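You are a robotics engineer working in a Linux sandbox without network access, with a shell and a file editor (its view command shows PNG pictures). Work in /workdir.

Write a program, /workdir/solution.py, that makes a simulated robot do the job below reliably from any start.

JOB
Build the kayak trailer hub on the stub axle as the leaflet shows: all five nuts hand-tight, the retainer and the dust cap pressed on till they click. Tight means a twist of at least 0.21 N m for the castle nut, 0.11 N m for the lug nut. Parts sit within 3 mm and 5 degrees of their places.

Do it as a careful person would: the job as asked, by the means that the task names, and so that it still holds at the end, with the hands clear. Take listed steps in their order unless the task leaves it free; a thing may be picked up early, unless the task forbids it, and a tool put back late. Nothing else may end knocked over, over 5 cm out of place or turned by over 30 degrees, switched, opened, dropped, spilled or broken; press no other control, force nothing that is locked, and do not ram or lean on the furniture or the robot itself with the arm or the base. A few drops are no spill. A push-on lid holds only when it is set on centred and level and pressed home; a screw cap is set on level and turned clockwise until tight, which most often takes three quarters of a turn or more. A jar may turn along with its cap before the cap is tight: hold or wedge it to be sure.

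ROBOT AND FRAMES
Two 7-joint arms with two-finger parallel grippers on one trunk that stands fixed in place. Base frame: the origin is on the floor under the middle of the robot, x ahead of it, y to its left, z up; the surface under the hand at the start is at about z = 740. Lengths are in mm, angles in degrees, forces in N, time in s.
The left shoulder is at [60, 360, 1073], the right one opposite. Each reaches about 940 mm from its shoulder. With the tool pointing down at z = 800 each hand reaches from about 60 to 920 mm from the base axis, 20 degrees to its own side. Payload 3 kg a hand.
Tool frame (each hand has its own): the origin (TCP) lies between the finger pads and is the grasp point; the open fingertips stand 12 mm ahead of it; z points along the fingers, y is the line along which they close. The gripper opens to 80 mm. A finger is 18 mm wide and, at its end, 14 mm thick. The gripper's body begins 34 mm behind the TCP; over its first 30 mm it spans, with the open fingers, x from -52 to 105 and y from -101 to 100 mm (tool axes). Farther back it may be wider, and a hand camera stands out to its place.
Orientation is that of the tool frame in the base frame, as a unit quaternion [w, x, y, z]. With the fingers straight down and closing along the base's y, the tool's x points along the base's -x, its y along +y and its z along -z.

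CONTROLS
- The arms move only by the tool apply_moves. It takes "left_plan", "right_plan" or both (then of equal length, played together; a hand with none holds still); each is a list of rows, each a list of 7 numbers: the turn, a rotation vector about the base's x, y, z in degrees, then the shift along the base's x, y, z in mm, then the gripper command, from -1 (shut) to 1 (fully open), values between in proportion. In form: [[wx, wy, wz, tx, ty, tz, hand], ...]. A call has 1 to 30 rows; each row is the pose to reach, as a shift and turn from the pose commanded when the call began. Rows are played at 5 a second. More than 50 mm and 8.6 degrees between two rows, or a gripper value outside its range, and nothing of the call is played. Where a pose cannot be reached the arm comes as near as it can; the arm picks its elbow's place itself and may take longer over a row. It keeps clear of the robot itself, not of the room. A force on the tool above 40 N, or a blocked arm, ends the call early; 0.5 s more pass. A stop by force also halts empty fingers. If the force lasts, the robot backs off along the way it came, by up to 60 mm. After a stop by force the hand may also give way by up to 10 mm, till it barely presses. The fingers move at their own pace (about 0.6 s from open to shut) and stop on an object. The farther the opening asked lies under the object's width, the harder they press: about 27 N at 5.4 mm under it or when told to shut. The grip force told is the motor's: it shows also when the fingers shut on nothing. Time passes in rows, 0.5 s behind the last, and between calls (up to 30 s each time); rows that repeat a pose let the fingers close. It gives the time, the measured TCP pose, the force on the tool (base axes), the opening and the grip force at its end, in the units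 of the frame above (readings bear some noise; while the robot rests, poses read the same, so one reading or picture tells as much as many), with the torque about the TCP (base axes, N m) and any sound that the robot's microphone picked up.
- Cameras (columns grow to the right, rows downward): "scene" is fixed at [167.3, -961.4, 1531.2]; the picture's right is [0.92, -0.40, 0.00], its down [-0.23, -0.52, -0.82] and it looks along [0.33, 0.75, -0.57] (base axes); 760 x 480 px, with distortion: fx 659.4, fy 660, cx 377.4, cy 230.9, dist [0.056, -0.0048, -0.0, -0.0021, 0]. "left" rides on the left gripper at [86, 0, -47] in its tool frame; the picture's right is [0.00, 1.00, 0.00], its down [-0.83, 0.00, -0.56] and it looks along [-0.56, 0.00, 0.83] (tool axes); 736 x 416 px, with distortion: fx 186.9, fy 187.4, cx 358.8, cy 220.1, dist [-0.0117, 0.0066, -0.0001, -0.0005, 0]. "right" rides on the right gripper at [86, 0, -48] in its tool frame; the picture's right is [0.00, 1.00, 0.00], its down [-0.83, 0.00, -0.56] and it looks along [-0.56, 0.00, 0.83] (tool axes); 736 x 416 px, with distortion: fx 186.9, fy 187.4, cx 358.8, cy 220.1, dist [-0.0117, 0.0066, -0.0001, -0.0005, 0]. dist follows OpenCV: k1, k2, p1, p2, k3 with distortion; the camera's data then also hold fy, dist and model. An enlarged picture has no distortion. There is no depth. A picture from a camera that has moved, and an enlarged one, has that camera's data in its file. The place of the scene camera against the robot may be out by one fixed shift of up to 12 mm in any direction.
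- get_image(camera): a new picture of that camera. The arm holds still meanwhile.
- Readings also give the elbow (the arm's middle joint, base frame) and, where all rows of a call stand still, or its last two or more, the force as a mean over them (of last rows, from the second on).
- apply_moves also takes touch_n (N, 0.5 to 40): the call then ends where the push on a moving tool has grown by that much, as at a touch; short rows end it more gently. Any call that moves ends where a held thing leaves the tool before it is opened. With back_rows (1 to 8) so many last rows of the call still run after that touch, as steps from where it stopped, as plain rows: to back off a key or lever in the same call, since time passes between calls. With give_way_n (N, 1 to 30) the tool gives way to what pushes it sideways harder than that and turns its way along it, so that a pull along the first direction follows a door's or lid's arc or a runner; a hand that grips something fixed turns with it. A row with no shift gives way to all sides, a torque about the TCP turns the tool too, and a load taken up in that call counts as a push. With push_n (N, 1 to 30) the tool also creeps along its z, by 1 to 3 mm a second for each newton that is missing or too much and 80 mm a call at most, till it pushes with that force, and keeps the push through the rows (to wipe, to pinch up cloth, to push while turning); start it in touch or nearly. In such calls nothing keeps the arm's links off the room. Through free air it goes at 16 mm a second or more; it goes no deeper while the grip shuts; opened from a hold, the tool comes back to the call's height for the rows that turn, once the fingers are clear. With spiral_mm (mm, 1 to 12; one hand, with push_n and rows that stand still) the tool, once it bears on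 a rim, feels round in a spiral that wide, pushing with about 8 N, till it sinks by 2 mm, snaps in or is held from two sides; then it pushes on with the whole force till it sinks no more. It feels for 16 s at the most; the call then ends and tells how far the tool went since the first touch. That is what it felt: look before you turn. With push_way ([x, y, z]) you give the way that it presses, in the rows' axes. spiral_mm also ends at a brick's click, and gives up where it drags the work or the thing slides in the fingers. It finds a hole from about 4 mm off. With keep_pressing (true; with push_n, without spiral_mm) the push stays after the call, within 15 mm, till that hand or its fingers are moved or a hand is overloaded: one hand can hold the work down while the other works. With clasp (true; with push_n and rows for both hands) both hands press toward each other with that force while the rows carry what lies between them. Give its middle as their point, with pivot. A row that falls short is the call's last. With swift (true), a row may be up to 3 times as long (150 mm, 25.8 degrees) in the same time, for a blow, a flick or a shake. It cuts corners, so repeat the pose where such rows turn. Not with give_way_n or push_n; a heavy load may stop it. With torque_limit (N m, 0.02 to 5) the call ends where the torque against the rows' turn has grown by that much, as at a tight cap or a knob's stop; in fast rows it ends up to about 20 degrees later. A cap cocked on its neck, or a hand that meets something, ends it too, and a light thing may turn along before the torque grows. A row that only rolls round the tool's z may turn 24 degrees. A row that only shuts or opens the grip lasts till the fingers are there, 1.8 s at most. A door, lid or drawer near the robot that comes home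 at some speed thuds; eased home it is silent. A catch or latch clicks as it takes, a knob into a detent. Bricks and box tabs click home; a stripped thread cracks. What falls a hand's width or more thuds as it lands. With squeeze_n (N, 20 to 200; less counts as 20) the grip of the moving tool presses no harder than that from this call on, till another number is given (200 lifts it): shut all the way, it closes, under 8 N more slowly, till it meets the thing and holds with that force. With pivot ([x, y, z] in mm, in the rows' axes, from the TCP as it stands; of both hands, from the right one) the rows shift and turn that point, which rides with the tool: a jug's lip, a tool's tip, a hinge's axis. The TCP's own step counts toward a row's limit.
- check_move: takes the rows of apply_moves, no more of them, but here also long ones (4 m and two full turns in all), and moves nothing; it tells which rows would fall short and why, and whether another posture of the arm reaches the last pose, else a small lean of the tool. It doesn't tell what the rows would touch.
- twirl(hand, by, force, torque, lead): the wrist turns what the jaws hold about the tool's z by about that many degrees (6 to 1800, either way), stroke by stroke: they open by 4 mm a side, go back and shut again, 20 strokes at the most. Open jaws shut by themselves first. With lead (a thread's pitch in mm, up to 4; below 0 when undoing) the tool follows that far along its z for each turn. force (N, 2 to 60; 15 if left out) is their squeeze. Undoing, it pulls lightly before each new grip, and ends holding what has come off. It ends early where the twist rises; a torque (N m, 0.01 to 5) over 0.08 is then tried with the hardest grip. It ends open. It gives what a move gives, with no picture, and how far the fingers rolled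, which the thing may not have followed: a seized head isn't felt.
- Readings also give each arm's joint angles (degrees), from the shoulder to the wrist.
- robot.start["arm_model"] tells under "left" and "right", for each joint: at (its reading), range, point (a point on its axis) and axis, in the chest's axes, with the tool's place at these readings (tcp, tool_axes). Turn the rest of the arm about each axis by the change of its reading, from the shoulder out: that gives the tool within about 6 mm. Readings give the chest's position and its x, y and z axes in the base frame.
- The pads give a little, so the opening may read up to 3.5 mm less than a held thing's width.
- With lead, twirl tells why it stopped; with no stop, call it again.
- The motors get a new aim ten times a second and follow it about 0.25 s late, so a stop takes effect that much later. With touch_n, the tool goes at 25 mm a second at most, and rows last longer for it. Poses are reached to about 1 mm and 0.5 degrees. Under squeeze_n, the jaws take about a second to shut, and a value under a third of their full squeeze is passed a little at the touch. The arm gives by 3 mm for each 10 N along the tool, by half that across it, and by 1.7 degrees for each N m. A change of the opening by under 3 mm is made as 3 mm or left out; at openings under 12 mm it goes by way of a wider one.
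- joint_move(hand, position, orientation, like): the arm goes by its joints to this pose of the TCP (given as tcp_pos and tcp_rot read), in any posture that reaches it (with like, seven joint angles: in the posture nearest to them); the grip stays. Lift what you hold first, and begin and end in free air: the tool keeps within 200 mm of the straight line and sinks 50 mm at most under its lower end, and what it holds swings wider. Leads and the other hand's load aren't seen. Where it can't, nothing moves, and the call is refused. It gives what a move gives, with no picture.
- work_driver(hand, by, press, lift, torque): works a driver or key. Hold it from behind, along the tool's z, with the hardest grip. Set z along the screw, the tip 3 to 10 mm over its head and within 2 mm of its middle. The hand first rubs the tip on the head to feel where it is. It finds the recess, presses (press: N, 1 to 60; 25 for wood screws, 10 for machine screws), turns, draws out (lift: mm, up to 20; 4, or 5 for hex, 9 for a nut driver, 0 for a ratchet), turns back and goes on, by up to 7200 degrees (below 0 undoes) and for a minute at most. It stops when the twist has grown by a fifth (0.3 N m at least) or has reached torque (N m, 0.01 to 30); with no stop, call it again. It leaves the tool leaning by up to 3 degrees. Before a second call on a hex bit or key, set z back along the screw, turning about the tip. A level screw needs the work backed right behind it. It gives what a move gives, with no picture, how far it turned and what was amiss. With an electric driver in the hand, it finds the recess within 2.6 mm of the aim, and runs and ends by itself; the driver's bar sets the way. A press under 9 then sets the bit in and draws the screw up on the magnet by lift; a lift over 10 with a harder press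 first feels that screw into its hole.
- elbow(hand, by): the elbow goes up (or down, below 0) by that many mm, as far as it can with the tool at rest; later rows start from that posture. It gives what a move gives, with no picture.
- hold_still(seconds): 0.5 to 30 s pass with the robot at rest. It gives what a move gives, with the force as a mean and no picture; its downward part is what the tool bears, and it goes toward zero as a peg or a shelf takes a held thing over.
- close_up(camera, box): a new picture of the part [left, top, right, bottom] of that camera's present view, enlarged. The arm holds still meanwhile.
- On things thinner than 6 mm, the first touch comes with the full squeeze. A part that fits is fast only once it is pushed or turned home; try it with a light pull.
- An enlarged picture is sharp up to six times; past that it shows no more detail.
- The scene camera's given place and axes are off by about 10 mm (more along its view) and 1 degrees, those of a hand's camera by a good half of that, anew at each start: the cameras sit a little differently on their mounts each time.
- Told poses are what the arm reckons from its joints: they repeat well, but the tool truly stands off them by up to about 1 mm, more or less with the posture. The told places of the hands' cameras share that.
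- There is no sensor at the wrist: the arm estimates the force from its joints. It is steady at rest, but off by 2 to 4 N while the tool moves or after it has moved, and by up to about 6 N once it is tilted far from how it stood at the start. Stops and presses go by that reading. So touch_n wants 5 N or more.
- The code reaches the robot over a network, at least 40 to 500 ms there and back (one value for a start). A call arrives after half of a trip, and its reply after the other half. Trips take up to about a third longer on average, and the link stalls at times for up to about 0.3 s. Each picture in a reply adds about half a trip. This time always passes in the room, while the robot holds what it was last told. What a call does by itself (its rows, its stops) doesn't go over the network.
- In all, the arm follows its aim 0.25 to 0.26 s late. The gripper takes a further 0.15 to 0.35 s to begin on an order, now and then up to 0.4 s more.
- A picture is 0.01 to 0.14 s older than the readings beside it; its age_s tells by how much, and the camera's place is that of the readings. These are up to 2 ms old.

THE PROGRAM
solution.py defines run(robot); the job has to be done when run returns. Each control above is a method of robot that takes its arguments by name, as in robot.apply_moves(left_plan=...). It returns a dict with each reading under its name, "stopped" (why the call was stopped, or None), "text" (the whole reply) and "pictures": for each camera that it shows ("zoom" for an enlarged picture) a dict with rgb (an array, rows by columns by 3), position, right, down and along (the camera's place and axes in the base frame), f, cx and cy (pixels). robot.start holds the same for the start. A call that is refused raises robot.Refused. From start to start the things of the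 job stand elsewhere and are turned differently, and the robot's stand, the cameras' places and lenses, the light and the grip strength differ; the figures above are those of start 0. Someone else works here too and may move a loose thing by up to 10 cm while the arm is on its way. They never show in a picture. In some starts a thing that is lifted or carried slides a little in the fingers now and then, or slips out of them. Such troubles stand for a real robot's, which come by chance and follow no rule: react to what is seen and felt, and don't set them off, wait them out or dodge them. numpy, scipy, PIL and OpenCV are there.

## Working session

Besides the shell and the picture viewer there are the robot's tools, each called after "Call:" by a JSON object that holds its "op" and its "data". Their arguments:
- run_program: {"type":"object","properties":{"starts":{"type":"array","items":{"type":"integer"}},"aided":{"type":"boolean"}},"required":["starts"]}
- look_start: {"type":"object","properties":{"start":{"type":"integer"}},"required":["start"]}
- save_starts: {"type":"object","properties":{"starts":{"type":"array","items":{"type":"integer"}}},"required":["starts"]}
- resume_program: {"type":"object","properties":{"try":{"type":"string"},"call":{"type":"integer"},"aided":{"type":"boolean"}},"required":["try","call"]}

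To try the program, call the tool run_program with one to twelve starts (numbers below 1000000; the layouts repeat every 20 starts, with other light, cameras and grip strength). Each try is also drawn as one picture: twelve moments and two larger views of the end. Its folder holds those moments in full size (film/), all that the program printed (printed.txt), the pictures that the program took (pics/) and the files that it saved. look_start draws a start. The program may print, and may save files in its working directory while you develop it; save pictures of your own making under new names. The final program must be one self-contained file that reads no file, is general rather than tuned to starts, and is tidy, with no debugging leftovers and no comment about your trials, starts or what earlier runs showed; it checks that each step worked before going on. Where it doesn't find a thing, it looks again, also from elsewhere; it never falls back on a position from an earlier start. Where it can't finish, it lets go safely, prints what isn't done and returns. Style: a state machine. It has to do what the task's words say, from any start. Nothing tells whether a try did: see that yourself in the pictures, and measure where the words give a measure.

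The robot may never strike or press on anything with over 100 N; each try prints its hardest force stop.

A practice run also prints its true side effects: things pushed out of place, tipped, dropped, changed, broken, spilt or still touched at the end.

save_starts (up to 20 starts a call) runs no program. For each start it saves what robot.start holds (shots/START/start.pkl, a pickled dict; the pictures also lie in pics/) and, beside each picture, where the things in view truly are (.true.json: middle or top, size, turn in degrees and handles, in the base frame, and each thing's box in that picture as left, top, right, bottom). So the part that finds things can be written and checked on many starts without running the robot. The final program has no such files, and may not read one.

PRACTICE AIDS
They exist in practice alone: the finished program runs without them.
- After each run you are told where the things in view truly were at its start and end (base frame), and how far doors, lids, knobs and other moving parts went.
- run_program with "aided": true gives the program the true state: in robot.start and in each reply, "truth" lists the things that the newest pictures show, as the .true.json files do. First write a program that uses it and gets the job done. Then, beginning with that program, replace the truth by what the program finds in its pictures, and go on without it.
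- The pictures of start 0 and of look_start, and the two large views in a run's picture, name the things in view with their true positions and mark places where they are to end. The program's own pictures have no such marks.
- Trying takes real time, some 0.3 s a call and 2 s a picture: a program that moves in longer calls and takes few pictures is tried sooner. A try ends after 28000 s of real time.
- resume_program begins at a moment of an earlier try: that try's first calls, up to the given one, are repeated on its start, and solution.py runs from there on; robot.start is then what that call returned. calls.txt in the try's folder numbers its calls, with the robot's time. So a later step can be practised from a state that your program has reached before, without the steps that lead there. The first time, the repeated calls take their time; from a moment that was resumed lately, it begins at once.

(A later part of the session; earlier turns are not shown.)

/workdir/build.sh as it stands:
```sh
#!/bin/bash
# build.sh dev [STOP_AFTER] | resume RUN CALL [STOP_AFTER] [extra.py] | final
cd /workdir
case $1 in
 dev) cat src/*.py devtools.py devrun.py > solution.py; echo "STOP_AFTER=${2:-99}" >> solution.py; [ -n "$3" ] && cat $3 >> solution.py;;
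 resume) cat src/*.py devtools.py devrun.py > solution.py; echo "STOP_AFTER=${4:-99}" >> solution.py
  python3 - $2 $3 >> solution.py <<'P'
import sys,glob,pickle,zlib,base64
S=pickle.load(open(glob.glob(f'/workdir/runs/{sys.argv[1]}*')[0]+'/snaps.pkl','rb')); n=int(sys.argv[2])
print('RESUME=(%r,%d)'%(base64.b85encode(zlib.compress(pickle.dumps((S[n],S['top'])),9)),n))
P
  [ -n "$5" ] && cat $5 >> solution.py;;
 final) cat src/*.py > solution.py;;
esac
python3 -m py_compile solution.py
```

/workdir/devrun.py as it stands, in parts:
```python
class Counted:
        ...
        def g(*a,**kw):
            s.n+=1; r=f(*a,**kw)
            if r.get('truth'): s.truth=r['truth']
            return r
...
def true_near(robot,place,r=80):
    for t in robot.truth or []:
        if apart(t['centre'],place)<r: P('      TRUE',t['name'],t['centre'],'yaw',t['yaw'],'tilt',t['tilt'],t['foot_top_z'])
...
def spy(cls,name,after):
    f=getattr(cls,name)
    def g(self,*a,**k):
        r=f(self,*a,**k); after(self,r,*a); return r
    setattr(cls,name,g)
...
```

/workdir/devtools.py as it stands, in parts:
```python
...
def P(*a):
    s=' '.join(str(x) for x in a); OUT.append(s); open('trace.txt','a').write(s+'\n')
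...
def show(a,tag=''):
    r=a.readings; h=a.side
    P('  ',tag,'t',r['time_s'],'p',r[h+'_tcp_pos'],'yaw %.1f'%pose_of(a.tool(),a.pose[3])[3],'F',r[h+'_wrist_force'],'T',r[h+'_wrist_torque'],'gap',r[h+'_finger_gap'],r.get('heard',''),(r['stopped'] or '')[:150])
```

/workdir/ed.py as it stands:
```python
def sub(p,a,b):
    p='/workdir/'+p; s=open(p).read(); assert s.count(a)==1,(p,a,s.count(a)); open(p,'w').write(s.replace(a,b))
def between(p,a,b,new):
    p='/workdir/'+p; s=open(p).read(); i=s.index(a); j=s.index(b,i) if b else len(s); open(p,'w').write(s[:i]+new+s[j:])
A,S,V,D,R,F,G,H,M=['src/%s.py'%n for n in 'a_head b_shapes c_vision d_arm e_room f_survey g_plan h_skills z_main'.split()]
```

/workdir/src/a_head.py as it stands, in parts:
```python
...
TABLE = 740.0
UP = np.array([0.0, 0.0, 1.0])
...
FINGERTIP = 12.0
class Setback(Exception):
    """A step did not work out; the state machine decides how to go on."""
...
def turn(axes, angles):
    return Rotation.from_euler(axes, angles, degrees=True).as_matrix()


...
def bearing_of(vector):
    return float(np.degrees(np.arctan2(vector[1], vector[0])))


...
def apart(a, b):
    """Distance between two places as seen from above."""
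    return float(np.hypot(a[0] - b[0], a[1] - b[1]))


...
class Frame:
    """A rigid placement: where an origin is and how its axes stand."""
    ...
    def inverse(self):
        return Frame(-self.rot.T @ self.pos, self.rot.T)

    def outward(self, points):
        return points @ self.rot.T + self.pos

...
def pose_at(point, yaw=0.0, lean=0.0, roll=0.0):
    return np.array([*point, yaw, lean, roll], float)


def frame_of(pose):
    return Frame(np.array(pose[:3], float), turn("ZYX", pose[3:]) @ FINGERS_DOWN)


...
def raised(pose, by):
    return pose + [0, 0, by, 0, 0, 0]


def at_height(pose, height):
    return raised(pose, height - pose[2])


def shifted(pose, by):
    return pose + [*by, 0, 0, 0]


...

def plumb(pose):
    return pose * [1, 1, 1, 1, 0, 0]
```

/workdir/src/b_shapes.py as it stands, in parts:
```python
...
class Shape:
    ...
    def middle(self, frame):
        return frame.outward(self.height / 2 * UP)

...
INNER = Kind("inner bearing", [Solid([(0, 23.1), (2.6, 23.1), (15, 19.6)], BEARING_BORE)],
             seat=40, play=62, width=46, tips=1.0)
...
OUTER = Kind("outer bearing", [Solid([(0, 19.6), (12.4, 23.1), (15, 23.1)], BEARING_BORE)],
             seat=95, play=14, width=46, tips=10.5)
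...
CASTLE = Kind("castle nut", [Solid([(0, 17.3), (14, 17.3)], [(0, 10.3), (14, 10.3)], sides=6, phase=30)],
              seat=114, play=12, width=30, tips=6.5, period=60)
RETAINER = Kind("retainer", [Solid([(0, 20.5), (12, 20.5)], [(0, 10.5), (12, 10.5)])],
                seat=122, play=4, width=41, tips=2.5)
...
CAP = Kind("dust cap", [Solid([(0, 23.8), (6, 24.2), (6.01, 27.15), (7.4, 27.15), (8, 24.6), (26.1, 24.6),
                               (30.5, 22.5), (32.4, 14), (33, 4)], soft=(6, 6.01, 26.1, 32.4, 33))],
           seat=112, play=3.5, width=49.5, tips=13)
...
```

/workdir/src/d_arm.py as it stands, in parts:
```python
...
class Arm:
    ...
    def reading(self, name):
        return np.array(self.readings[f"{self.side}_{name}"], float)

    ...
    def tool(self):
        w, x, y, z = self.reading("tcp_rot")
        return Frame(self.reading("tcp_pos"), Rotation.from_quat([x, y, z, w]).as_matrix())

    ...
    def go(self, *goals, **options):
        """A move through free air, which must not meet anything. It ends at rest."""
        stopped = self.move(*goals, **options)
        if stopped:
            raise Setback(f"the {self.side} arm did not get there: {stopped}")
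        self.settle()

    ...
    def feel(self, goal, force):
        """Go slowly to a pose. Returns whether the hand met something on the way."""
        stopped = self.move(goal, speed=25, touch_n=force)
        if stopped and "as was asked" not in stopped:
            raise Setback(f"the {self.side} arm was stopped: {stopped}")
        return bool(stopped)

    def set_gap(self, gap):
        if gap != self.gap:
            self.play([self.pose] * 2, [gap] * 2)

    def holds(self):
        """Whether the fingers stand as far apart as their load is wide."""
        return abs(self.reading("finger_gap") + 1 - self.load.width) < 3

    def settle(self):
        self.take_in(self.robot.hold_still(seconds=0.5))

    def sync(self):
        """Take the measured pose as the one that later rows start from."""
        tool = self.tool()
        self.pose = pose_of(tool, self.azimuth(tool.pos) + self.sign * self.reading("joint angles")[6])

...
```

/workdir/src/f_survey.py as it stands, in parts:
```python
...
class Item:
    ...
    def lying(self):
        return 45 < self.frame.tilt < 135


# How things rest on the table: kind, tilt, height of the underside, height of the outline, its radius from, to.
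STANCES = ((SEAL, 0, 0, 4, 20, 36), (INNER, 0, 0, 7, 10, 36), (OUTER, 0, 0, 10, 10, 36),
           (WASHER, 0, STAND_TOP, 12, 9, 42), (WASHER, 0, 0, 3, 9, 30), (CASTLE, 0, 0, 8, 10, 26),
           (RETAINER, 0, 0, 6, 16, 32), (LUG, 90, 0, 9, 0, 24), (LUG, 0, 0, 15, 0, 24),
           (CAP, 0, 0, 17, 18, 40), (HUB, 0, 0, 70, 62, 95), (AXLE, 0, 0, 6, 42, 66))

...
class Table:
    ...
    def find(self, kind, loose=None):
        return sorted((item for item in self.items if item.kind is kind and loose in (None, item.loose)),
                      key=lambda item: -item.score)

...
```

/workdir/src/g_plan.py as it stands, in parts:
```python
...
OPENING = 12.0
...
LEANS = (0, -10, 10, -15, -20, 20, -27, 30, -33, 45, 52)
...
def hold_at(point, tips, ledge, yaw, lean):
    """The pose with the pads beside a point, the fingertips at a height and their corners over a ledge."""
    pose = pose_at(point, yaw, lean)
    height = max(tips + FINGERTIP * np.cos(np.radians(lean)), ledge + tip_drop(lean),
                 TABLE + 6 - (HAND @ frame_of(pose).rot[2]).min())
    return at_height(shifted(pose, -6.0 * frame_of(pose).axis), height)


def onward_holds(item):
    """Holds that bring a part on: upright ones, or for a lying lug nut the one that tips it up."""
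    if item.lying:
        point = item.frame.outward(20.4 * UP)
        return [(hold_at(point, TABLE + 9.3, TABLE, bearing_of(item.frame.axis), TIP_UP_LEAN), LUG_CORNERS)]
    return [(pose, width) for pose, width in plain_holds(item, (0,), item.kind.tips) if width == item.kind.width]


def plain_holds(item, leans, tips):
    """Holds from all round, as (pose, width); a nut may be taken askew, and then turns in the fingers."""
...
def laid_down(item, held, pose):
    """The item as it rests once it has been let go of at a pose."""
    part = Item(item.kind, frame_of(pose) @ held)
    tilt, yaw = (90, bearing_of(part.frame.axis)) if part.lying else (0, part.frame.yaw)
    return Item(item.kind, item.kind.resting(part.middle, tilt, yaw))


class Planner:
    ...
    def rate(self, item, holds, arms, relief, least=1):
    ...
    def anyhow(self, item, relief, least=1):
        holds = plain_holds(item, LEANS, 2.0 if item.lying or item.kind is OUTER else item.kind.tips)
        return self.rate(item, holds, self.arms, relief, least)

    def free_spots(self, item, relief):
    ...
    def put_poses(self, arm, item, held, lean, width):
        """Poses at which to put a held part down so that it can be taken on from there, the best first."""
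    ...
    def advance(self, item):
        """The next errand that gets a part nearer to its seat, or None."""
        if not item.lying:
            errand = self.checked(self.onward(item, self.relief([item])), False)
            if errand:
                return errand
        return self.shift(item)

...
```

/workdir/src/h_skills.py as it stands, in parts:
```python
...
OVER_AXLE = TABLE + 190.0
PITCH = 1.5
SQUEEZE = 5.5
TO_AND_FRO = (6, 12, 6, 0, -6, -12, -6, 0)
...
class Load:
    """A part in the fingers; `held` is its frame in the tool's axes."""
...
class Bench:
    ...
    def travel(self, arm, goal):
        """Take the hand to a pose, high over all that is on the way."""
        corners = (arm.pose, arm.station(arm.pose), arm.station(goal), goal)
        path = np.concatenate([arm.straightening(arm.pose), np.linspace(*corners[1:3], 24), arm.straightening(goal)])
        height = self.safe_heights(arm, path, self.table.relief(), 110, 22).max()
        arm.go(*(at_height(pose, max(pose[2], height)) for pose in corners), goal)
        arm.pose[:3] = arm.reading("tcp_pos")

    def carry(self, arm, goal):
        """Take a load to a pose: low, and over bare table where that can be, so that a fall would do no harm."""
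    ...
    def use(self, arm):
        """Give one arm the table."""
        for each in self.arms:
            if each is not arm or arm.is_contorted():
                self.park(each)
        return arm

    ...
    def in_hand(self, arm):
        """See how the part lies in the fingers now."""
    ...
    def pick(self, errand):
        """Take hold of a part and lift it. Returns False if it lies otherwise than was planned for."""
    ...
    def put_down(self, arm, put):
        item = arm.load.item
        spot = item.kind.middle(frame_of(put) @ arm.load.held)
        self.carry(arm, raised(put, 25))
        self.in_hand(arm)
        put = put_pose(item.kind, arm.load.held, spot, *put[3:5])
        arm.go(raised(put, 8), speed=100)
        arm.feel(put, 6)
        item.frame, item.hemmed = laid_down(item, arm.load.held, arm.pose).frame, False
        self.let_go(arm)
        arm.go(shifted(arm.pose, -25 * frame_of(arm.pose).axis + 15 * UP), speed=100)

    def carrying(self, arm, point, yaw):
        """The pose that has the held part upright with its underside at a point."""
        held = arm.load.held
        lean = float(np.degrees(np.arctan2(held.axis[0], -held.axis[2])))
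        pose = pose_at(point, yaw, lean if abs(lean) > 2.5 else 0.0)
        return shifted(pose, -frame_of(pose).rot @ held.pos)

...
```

```bash
cd /workdir; cp -r src /tmp/src_043
python3 - <<'E'
from ed import *
sub(F,'''        return 45 < self.frame.tilt < 135


# How''','''        return 45 < self.frame.tilt < 135

    @property
    def inverted(self):
        return self.frame.tilt >= 135


# How''')
sub(G,'''    return [(pose, width) for pose, width in plain_holds(item, (0,), item.kind.tips) if width == item.kind.width]
''','''    holds = plain_holds(item, (0,), 1.0 if item.inverted else item.kind.tips)
    return [(pose, width) for pose, width in holds if width == item.kind.width]
''')
sub(G,'''        holds = plain_holds(item, LEANS, 2.0 if item.lying or item.kind is OUTER else item.kind.tips)
        return self.rate(item, holds, self.arms, relief, least)
''','''        tips = 1.0 if item.inverted else 2.0 if item.lying or item.kind is OUTER else item.kind.tips
        return self.rate(item, plain_holds(item, LEANS, tips), self.arms, relief, least)
''')
sub(G,'''    tilt, yaw = (90, bearing_of(part.frame.axis)) if part.lying else (0, part.frame.yaw)
''','''    tilt, yaw = (90, bearing_of(part.frame.axis)) if part.lying else (180 * part.inverted, part.frame.yaw)
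''')
sub(H,'''    def carrying(self, arm, point, yaw):''','''    def turn_over(self, giver):
        """Pass the load to the other hand, face to face with crossed fingers, which turns it the right way up."""
        taker = next(arm for arm in self.arms if arm is not giver)
        item, kind = giver.load.item, giver.load.item.kind
        offer, answer = (pose_at(MEETING, 0, 45 * arm.sign, -90 * arm.sign) for arm in (giver, taker))
        self.carry(giver, plumb(backed_off(offer)))
        giver.go(backed_off(offer), offer)
        part = giver.tool() @ giver.load.held
        grasp = pose_at(part.outward((kind.tips + FINGERTIP) * UP), *answer[3:])
        taker.set_gap(kind.width + OPENING + 4)
        self.travel(taker, plumb(backed_off(grasp)))
        taker.go(backed_off(grasp), backed_off(grasp, kind.height + 10))
        if taker.feel(grasp, 8):
            raise Setback(f"the {taker.side} hand met something beside the {kind.name}")
        taker.settle()
        load = Load(item, taker.tool().inverse() @ part, kind.width)
        taker.set_gap(kind.width - SQUEEZE)
        if not taker.holds(load):
            raise Setback(f"the {taker.side} fingers did not close on the {kind.name}")
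        giver.set_gap(kind.width + OPENING + 4)
        giver.load, taker.load = None, load
        for arm in (giver, taker):
            arm.go(backed_off(arm.pose), plumb(backed_off(arm.pose)))
        self.in_hand(self.use(taker))

    def carrying(self, arm, point, yaw):''')
sub(H,'PITCH = 1.5\n','MEETING = np.array([500.0, 0.0, TABLE + 270])\nPITCH = 1.5\n')
sub(A,'''def plumb(pose):''','''def backed_off(pose, by=150.0):
    return shifted(pose, -by * frame_of(pose).axis)


def plumb(pose):''')
sub(H,"arm.go(shifted(arm.pose, -25 * frame_of(arm.pose).axis + 15 * UP), speed=100)","arm.go(raised(backed_off(arm.pose, 25), 15), speed=100)")
sub(G,"return at_height(shifted(pose, -6.0 * frame_of(pose).axis), height)","return at_height(backed_off(pose, 6), height)")
sub(D,'''    def holds(self):
        """Whether the fingers stand as far apart as their load is wide."""
        return abs(self.reading("finger_gap") + 1 - self.load.width) < 3
''','''    def holds(self, load=None):
        """Whether the fingers stand as far apart as their load is wide."""
        return abs(self.reading("finger_gap") + 1 - (load or self.load).width) < 3
''')
E
cat > x1.py <<'E'
def EXPERIMENT(b):
    B,T,PL=b.bench,b.table,b.planner
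    for a in B.arms: a.sync()
    P([(i.kind.name,i.middle.round()) for i in T.items])
    for kind in (OUTER,RETAINER,CASTLE,CAP):
        item=min(T.find(kind,loose=True),key=lambda i:apart(i.middle,(660,-129)))
        if kind is OUTER:
            item.kind=INNER; item.frame=item.frame@Frame(15*UP,turn('x',180))
        for _ in range(3):
            e=PL.advance(item); P('errand',e.arm.side,e.grasp.round(),e.put)
            if not B.pick(e): continue
            if e.put is None: break
            B.put_down(e.arm,e.put)
        if kind is not OUTER:
            tips=kind.tips; kind.tips=kind.height-1-24
        try: B.turn_over(e.arm)
        except Setback as s: P('SETBACK',s)
        if kind is not OUTER: kind.tips=tips
        for a in B.arms: show(a,'after'); P(a.reading('joint angles'))
        a=[a for a in B.arms if a.load][0]
        put=PL.put_poses(a,item,a.load.held,0,a.load.width)[0]
        B.put_down(a,put); P('put',item.middle,item.frame.tilt); b.robot.get_image(camera='scene'); true_near(b.robot,item.middle,40)
        break
spy(Arm,'go',lambda a,r,*g:sys._getframe(2).f_code.co_name=='turn_over' and (show(a,'go'),P(g[-1].round(),a.reading('joint angles')),a.robot.get_image(camera='scene')))
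E
grep -n "FINISH" runs/043_start43/trace.txt; ./build.sh resume 043_start43 355 99 x1.py
```

```text
67:FINISH call 355 t 535.2 inner bearing
```

Call:
{"op": "resume_program", "data": {"try": "043_start43", "call": 355, "aided": true}}

```text
start 43: the program ran to its end; ended at 631 s after 57 calls; force stops 0; side effects: none; picture: runs/044_start43/film.png
truly, at the start (base frame, mm): grease seal middle [400.0, 268.0, 744.0], turned -98.0 degrees; taper bearing middle [620.0, 51.0, 748.0], turned -179.0 degrees; taper bearing middle [458.0, -236.0, 747.0], turned -75.0 degrees; alloy wheel hub middle [495.0, 136.0, 786.0], turned 92.0 degrees; spindle washer middle [643.0, -210.0, 760.0], turned -94.0 degrees; castle nut middle [393.0, 3.0, 749.0], turned 45.0 degrees; blue nut retainer middle [421.0, -369.0, 746.0], turned 72.0 degrees; lug nut middle [461.0, 369.0, 749.0], turned 99.0 degrees; lug nut middle [337.0, 76.0, 749.0], turned -157.0 degrees; lug nut middle [540.0, -173.0, 749.0], turned 172.0 degrees; lug nut middle [534.0, -276.0, 749.0], turned 57.0 degrees; dust cap middle [370.0, -119.0, 756.0], turned 2.0 degrees; leaflet middle [825.0, 51.0, 873.0], turned -97.0 degrees; washer stand middle [643.0, -210.0, 752.0], turned -94.0 degrees
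truly, at the end (base frame, mm): grease seal middle [500.0, -51.0, 780.0], turned -82.0 degrees; taper bearing middle [620.0, 300.0, 748.0], turned -8.0 degrees; taper bearing middle [458.0, -236.0, 747.0], turned -75.0 degrees; alloy wheel hub middle [495.0, 136.0, 786.0], turned 92.0 degrees; spindle washer middle [643.0, -210.0, 760.0], turned -94.0 degrees; castle nut middle [393.0, 3.0, 749.0], turned 45.0 degrees; blue nut retainer middle [421.0, -369.0, 746.0], turned 72.0 degrees; lug nut middle [461.0, 369.0, 749.0], turned 99.0 degrees; lug nut middle [337.0, 76.0, 749.0], turned -157.0 degrees; lug nut middle [540.0, -173.0, 749.0], turned 172.0 degrees; lug nut middle [534.0, -276.0, 749.0], turned 57.0 degrees; dust cap middle [370.0, -119.0, 756.0], turned 2.0 degrees; work gloves middle [866.0, 448.0, 753.0], turned -82.0 degrees; leaflet middle [825.0, 51.0, 873.0], turned -97.0 degrees
step 1 calls 412 real 74 cpu 2
```

```bash
cd /workdir && wc -l src/*.py && cat src/z_main.py && cat build.sh && cat x1.py
```

```text
  138 src/a_head.py
  185 src/b_shapes.py
  129 src/c_vision.py
  225 src/d_arm.py
   81 src/e_room.py
  187 src/f_survey.py
  182 src/g_plan.py
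  441 src/h_skills.py
  182 src/z_main.py
 1750 total


# ---------------------------------------------------------------- the state machine

class State(Enum):
    SURVEY = auto()
    CHOOSE = auto()
    SEARCH = auto()
    FETCH = auto()
    SET_DOWN = auto()
    MOUNT = auto()
    SECURE = auto()
    RECOVER = auto()
    FINISH = auto()
    END = auto()


class HubBuilder:
    """Each state is a method that does its work and names the next state."""
    MOST_SETBACKS = 8
    MOST_ERRANDS = 24

    def __init__(self, robot):
        self.robot = robot
        self.bench = Bench(robot)
        self.table = self.bench.table
        self.planner = Planner(self.bench)
        self.step = 0
        self.errand = None
        self.mounted = self.lost = None
        self.mishap = np.array([600.0, 0.0, TABLE])
        self.setbacks = self.errands = 0

    def run(self):
        state = State.SURVEY
        while state is not State.END:
            try:
                state = getattr(self, state.name.lower())()
            except (Setback, self.robot.Refused, cv2.error) as setback:
                print(f"Setback: {setback}")
                self.setbacks += 1
                state = State.END if state is State.FINISH else State.RECOVER

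    def needed(self):
        return LEAFLET[self.step + bool(self.mounted):]

    def missing(self):
        """The kinds of parts that are still needed and have not been found."""
        return [kind for kind in self.needed() if len(self.table.find(kind, loose=True)) < self.needed().count(kind)]

    def survey(self):
        for arm in self.bench.arms:
            self.bench.calibrate(arm)
        for again in (False, True):
            if not again or self.missing() or not self.table.find(AXLE):
                for index in range(len(self.bench.viewpoints(again))):
                    self.table.study(self.bench.view_from(*self.bench.viewpoints(again)[index]))
        if not self.table.find(AXLE):
            raise Setback("the stub axle is not found")
        self.table.chart()
        for arm in self.bench.arms:
            self.bench.gauge(arm)
        if not any(arm.axle for arm in self.bench.arms):
            raise Setback("the tip of the axle is not found")
        return State.CHOOSE

    def choose(self):
        if self.step == len(LEAFLET) or self.errands > self.MOST_ERRANDS:
            return State.FINISH
        kind = LEAFLET[self.step]
        if kind in self.missing():
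            return State.SEARCH
        items = sorted(self.table.find(kind, loose=True)[:self.needed().count(kind)], key=lambda item: item.lying)
        self.errand = self.planner.clear_round_axle() if kind is HUB else None
        for plan in (self.planner.advance, self.planner.make_way):
            for item in items:
                self.errand = self.errand or plan(item)
        if not self.errand:
            self.table.forget(items[0])
            raise Setback(f"the hand cannot get at the {kind.name}")
        self.errands += 1
        return State.FETCH

    def search(self):
        for kind in set(LEAFLET):
            items = self.table.find(kind, loose=True)
            for item in items if len(items) > self.needed().count(kind) else ():
                self.table.forget(item)
        viewpoints = self.bench.viewpoints(False) + self.bench.viewpoints(True)
        for count, viewpoint in enumerate(sorted(viewpoints, key=lambda place: apart(place, self.mishap - [60, 0, 0]))):
            if count == 4 and self.lost and self.bench.inspect(self.bench.use(self.errand.arm), self.lost) is not None:
                self.mounted, self.lost = self.lost, None
                self.mounted.loose = False
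                self.table.forget(self.mounted)
                self.table.items.append(self.mounted)
                return State.SECURE
            self.table.study(self.bench.view_from(*viewpoint))
            if LEAFLET[self.step] not in self.missing():
                self.lost = None
            if not self.missing():
                return State.CHOOSE
        if LEAFLET[self.step] in self.missing():
            print(f"The {LEAFLET[self.step].name} is not found.")
            return State.FINISH
        return State.CHOOSE

    def fetch(self):
        if not self.bench.pick(self.errand):
            return State.CHOOSE
        return State.MOUNT if self.errand.put is None else State.SET_DOWN

    def set_down(self):
        self.bench.put_down(self.errand.arm, self.errand.put)
        return State.CHOOSE

    def mount(self):
        arm, item = self.errand.arm, self.errand.item
        if item.kind is LUG:
            taken = [other.stud for other in self.table.find(LUG, loose=False)]
            choices = [Item(LUG, item.frame, stud=stud) for stud in range(len(STUDS)) if stud not in taken]
            item.stud = min(choices, key=lambda choice: arm.strain(self.bench.over_seat(arm, choice))).stud
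        arm.sounds.clear()
        self.lost = item
        self.bench.set_on(arm)
        self.mounted, self.lost = item, None
        return State.SECURE

    def secure(self):
        arm, item, kind = self.bench.use(self.errand.arm), self.mounted, self.mounted.kind
        high = self.bench.inspect(arm, item)
        if high is None:
            self.table.forget(item)
            self.mounted, self.lost = None, item
            raise Setback(f"the {kind.name} is not seen on its seat")
        if kind in NUTS:
            self.bench.screw(arm, item)
        elif kind in CLICKING and not arm.sounds:
            self.bench.press(arm, item, kind.height, 23.0 if kind is RETAINER else 0.0, 35)
        elif kind is HUB and high > 2:
            self.bench.press(arm, item, BOSS_TOP, 44.0, 20)
        elif kind is OUTER and high > 8 or kind is WASHER and high > 4:
            self.bench.press(arm, item, kind.height, 23.0, 20)
        if kind in NUTS + CLICKING:
            high = self.bench.inspect(arm, item)
            if high is None or high > 2.8 or (kind in CLICKING and not arm.sounds):
                raise Setback(f"the {kind.name} is not home")
        self.step, self.mounted, self.lost, self.setbacks, self.errands = self.step + 1, None, None, 0, 0
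        return State.CHOOSE

    def recover(self):
        if self.setbacks > self.MOST_SETBACKS:
            return State.FINISH
        if self.errand:
            self.mishap = self.errand.arm.reading("tcp_pos")
        for arm in sorted(self.bench.arms, key=lambda arm: not arm.load):
            self.bench.withdraw(arm)
            if arm.load:
                load, self.lost = arm.load, None
                load.item.stud = None
                for put in self.planner.put_poses(arm, load.item, load.held, self.errand.grasp[4], load.width)[:1]:
                    self.bench.put_down(arm, put)
                    return State.CHOOSE
                return State.FINISH
        if not any(arm.axle for arm in self.bench.arms):
            return State.SURVEY
        return State.SECURE if self.mounted else State.SEARCH

    def finish(self):
        undone = [kind.name for kind in LEAFLET[self.step:]]
        print(f"Not done: {', '.join(undone)}." if undone else "The hub is built.")
        for arm in self.bench.arms:
            if arm.load:
                arm.move(at_height(arm.pose, TABLE), speed=25, touch_n=12)
                self.bench.let_go(arm)
            self.bench.withdraw(arm)
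        for arm in self.bench.arms:
            self.bench.park(arm)
        return State.END


def run(robot):
    HubBuilder(robot).run()
#!/bin/bash
# build.sh dev [STOP_AFTER] | resume RUN CALL [STOP_AFTER] [extra.py] | final
cd /workdir
case $1 in
 dev) cat src/*.py devtools.py devrun.py > solution.py; echo "STOP_AFTER=${2:-99}" >> solution.py; [ -n "$3" ] && cat $3 >> solution.py;;
 resume) cat src/*.py devtools.py devrun.py > solution.py; echo "STOP_AFTER=${4:-99}" >> solution.py
  python3 - $2 $3 >> solution.py <<'P'
import sys,glob,pickle,zlib,base64
S=pickle.load(open(glob.glob(f'/workdir/runs/{sys.argv[1]}*')[0]+'/snaps.pkl','rb')); n=int(sys.argv[2])
print('RESUME=(%r,%d)'%(base64.b85encode(zlib.compress(pickle.dumps((S[n],S['top'])),9)),n))
P
  [ -n "$5" ] && cat $5 >> solution.py;;
 final) cat src/*.py > solution.py;;
esac
python3 -m py_compile solution.py
def EXPERIMENT(b):
    B,T,PL=b.bench,b.table,b.planner
    for a in B.arms: a.sync()
    P([(i.kind.name,i.middle.round()) for i in T.items])
    for kind in (OUTER,RETAINER,CASTLE,CAP):
        item=min(T.find(kind,loose=True),key=lambda i:apart(i.middle,(660,-129)))
        if kind is OUTER:
            item.kind=INNER; item.frame=item.frame@Frame(15*UP,turn('x',180))
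        for _ in range(3):
            e=PL.advance(item); P('errand',e.arm.side,e.grasp.round(),e.put)
            if not B.pick(e): continue
            if e.put is None: break
            B.put_down(e.arm,e.put)
        if kind is not OUTER:
            tips=kind.tips; kind.tips=kind.height-1-24
        try: B.turn_over(e.arm)
        except Setback as s: P('SETBACK',s)
        if kind is not OUTER: kind.tips=tips
        for a in B.arms: show(a,'after'); P(a.reading('joint angles'))
        a=[a for a in B.arms if a.load][0]
        put=PL.put_poses(a,item,a.load.held,0,a.load.width)[0]
        B.put_down(a,put); P('put',item.middle,item.frame.tilt); b.robot.get_image(camera='scene'); true_near(b.robot,item.middle,40)
        break
spy(Arm,'go',lambda a,r,*g:sys._getframe(2).f_code.co_name=='turn_over' and (show(a,'go'),P(g[-1].round(),a.reading('joint angles')),a.robot.get_image(camera='scene')))
```

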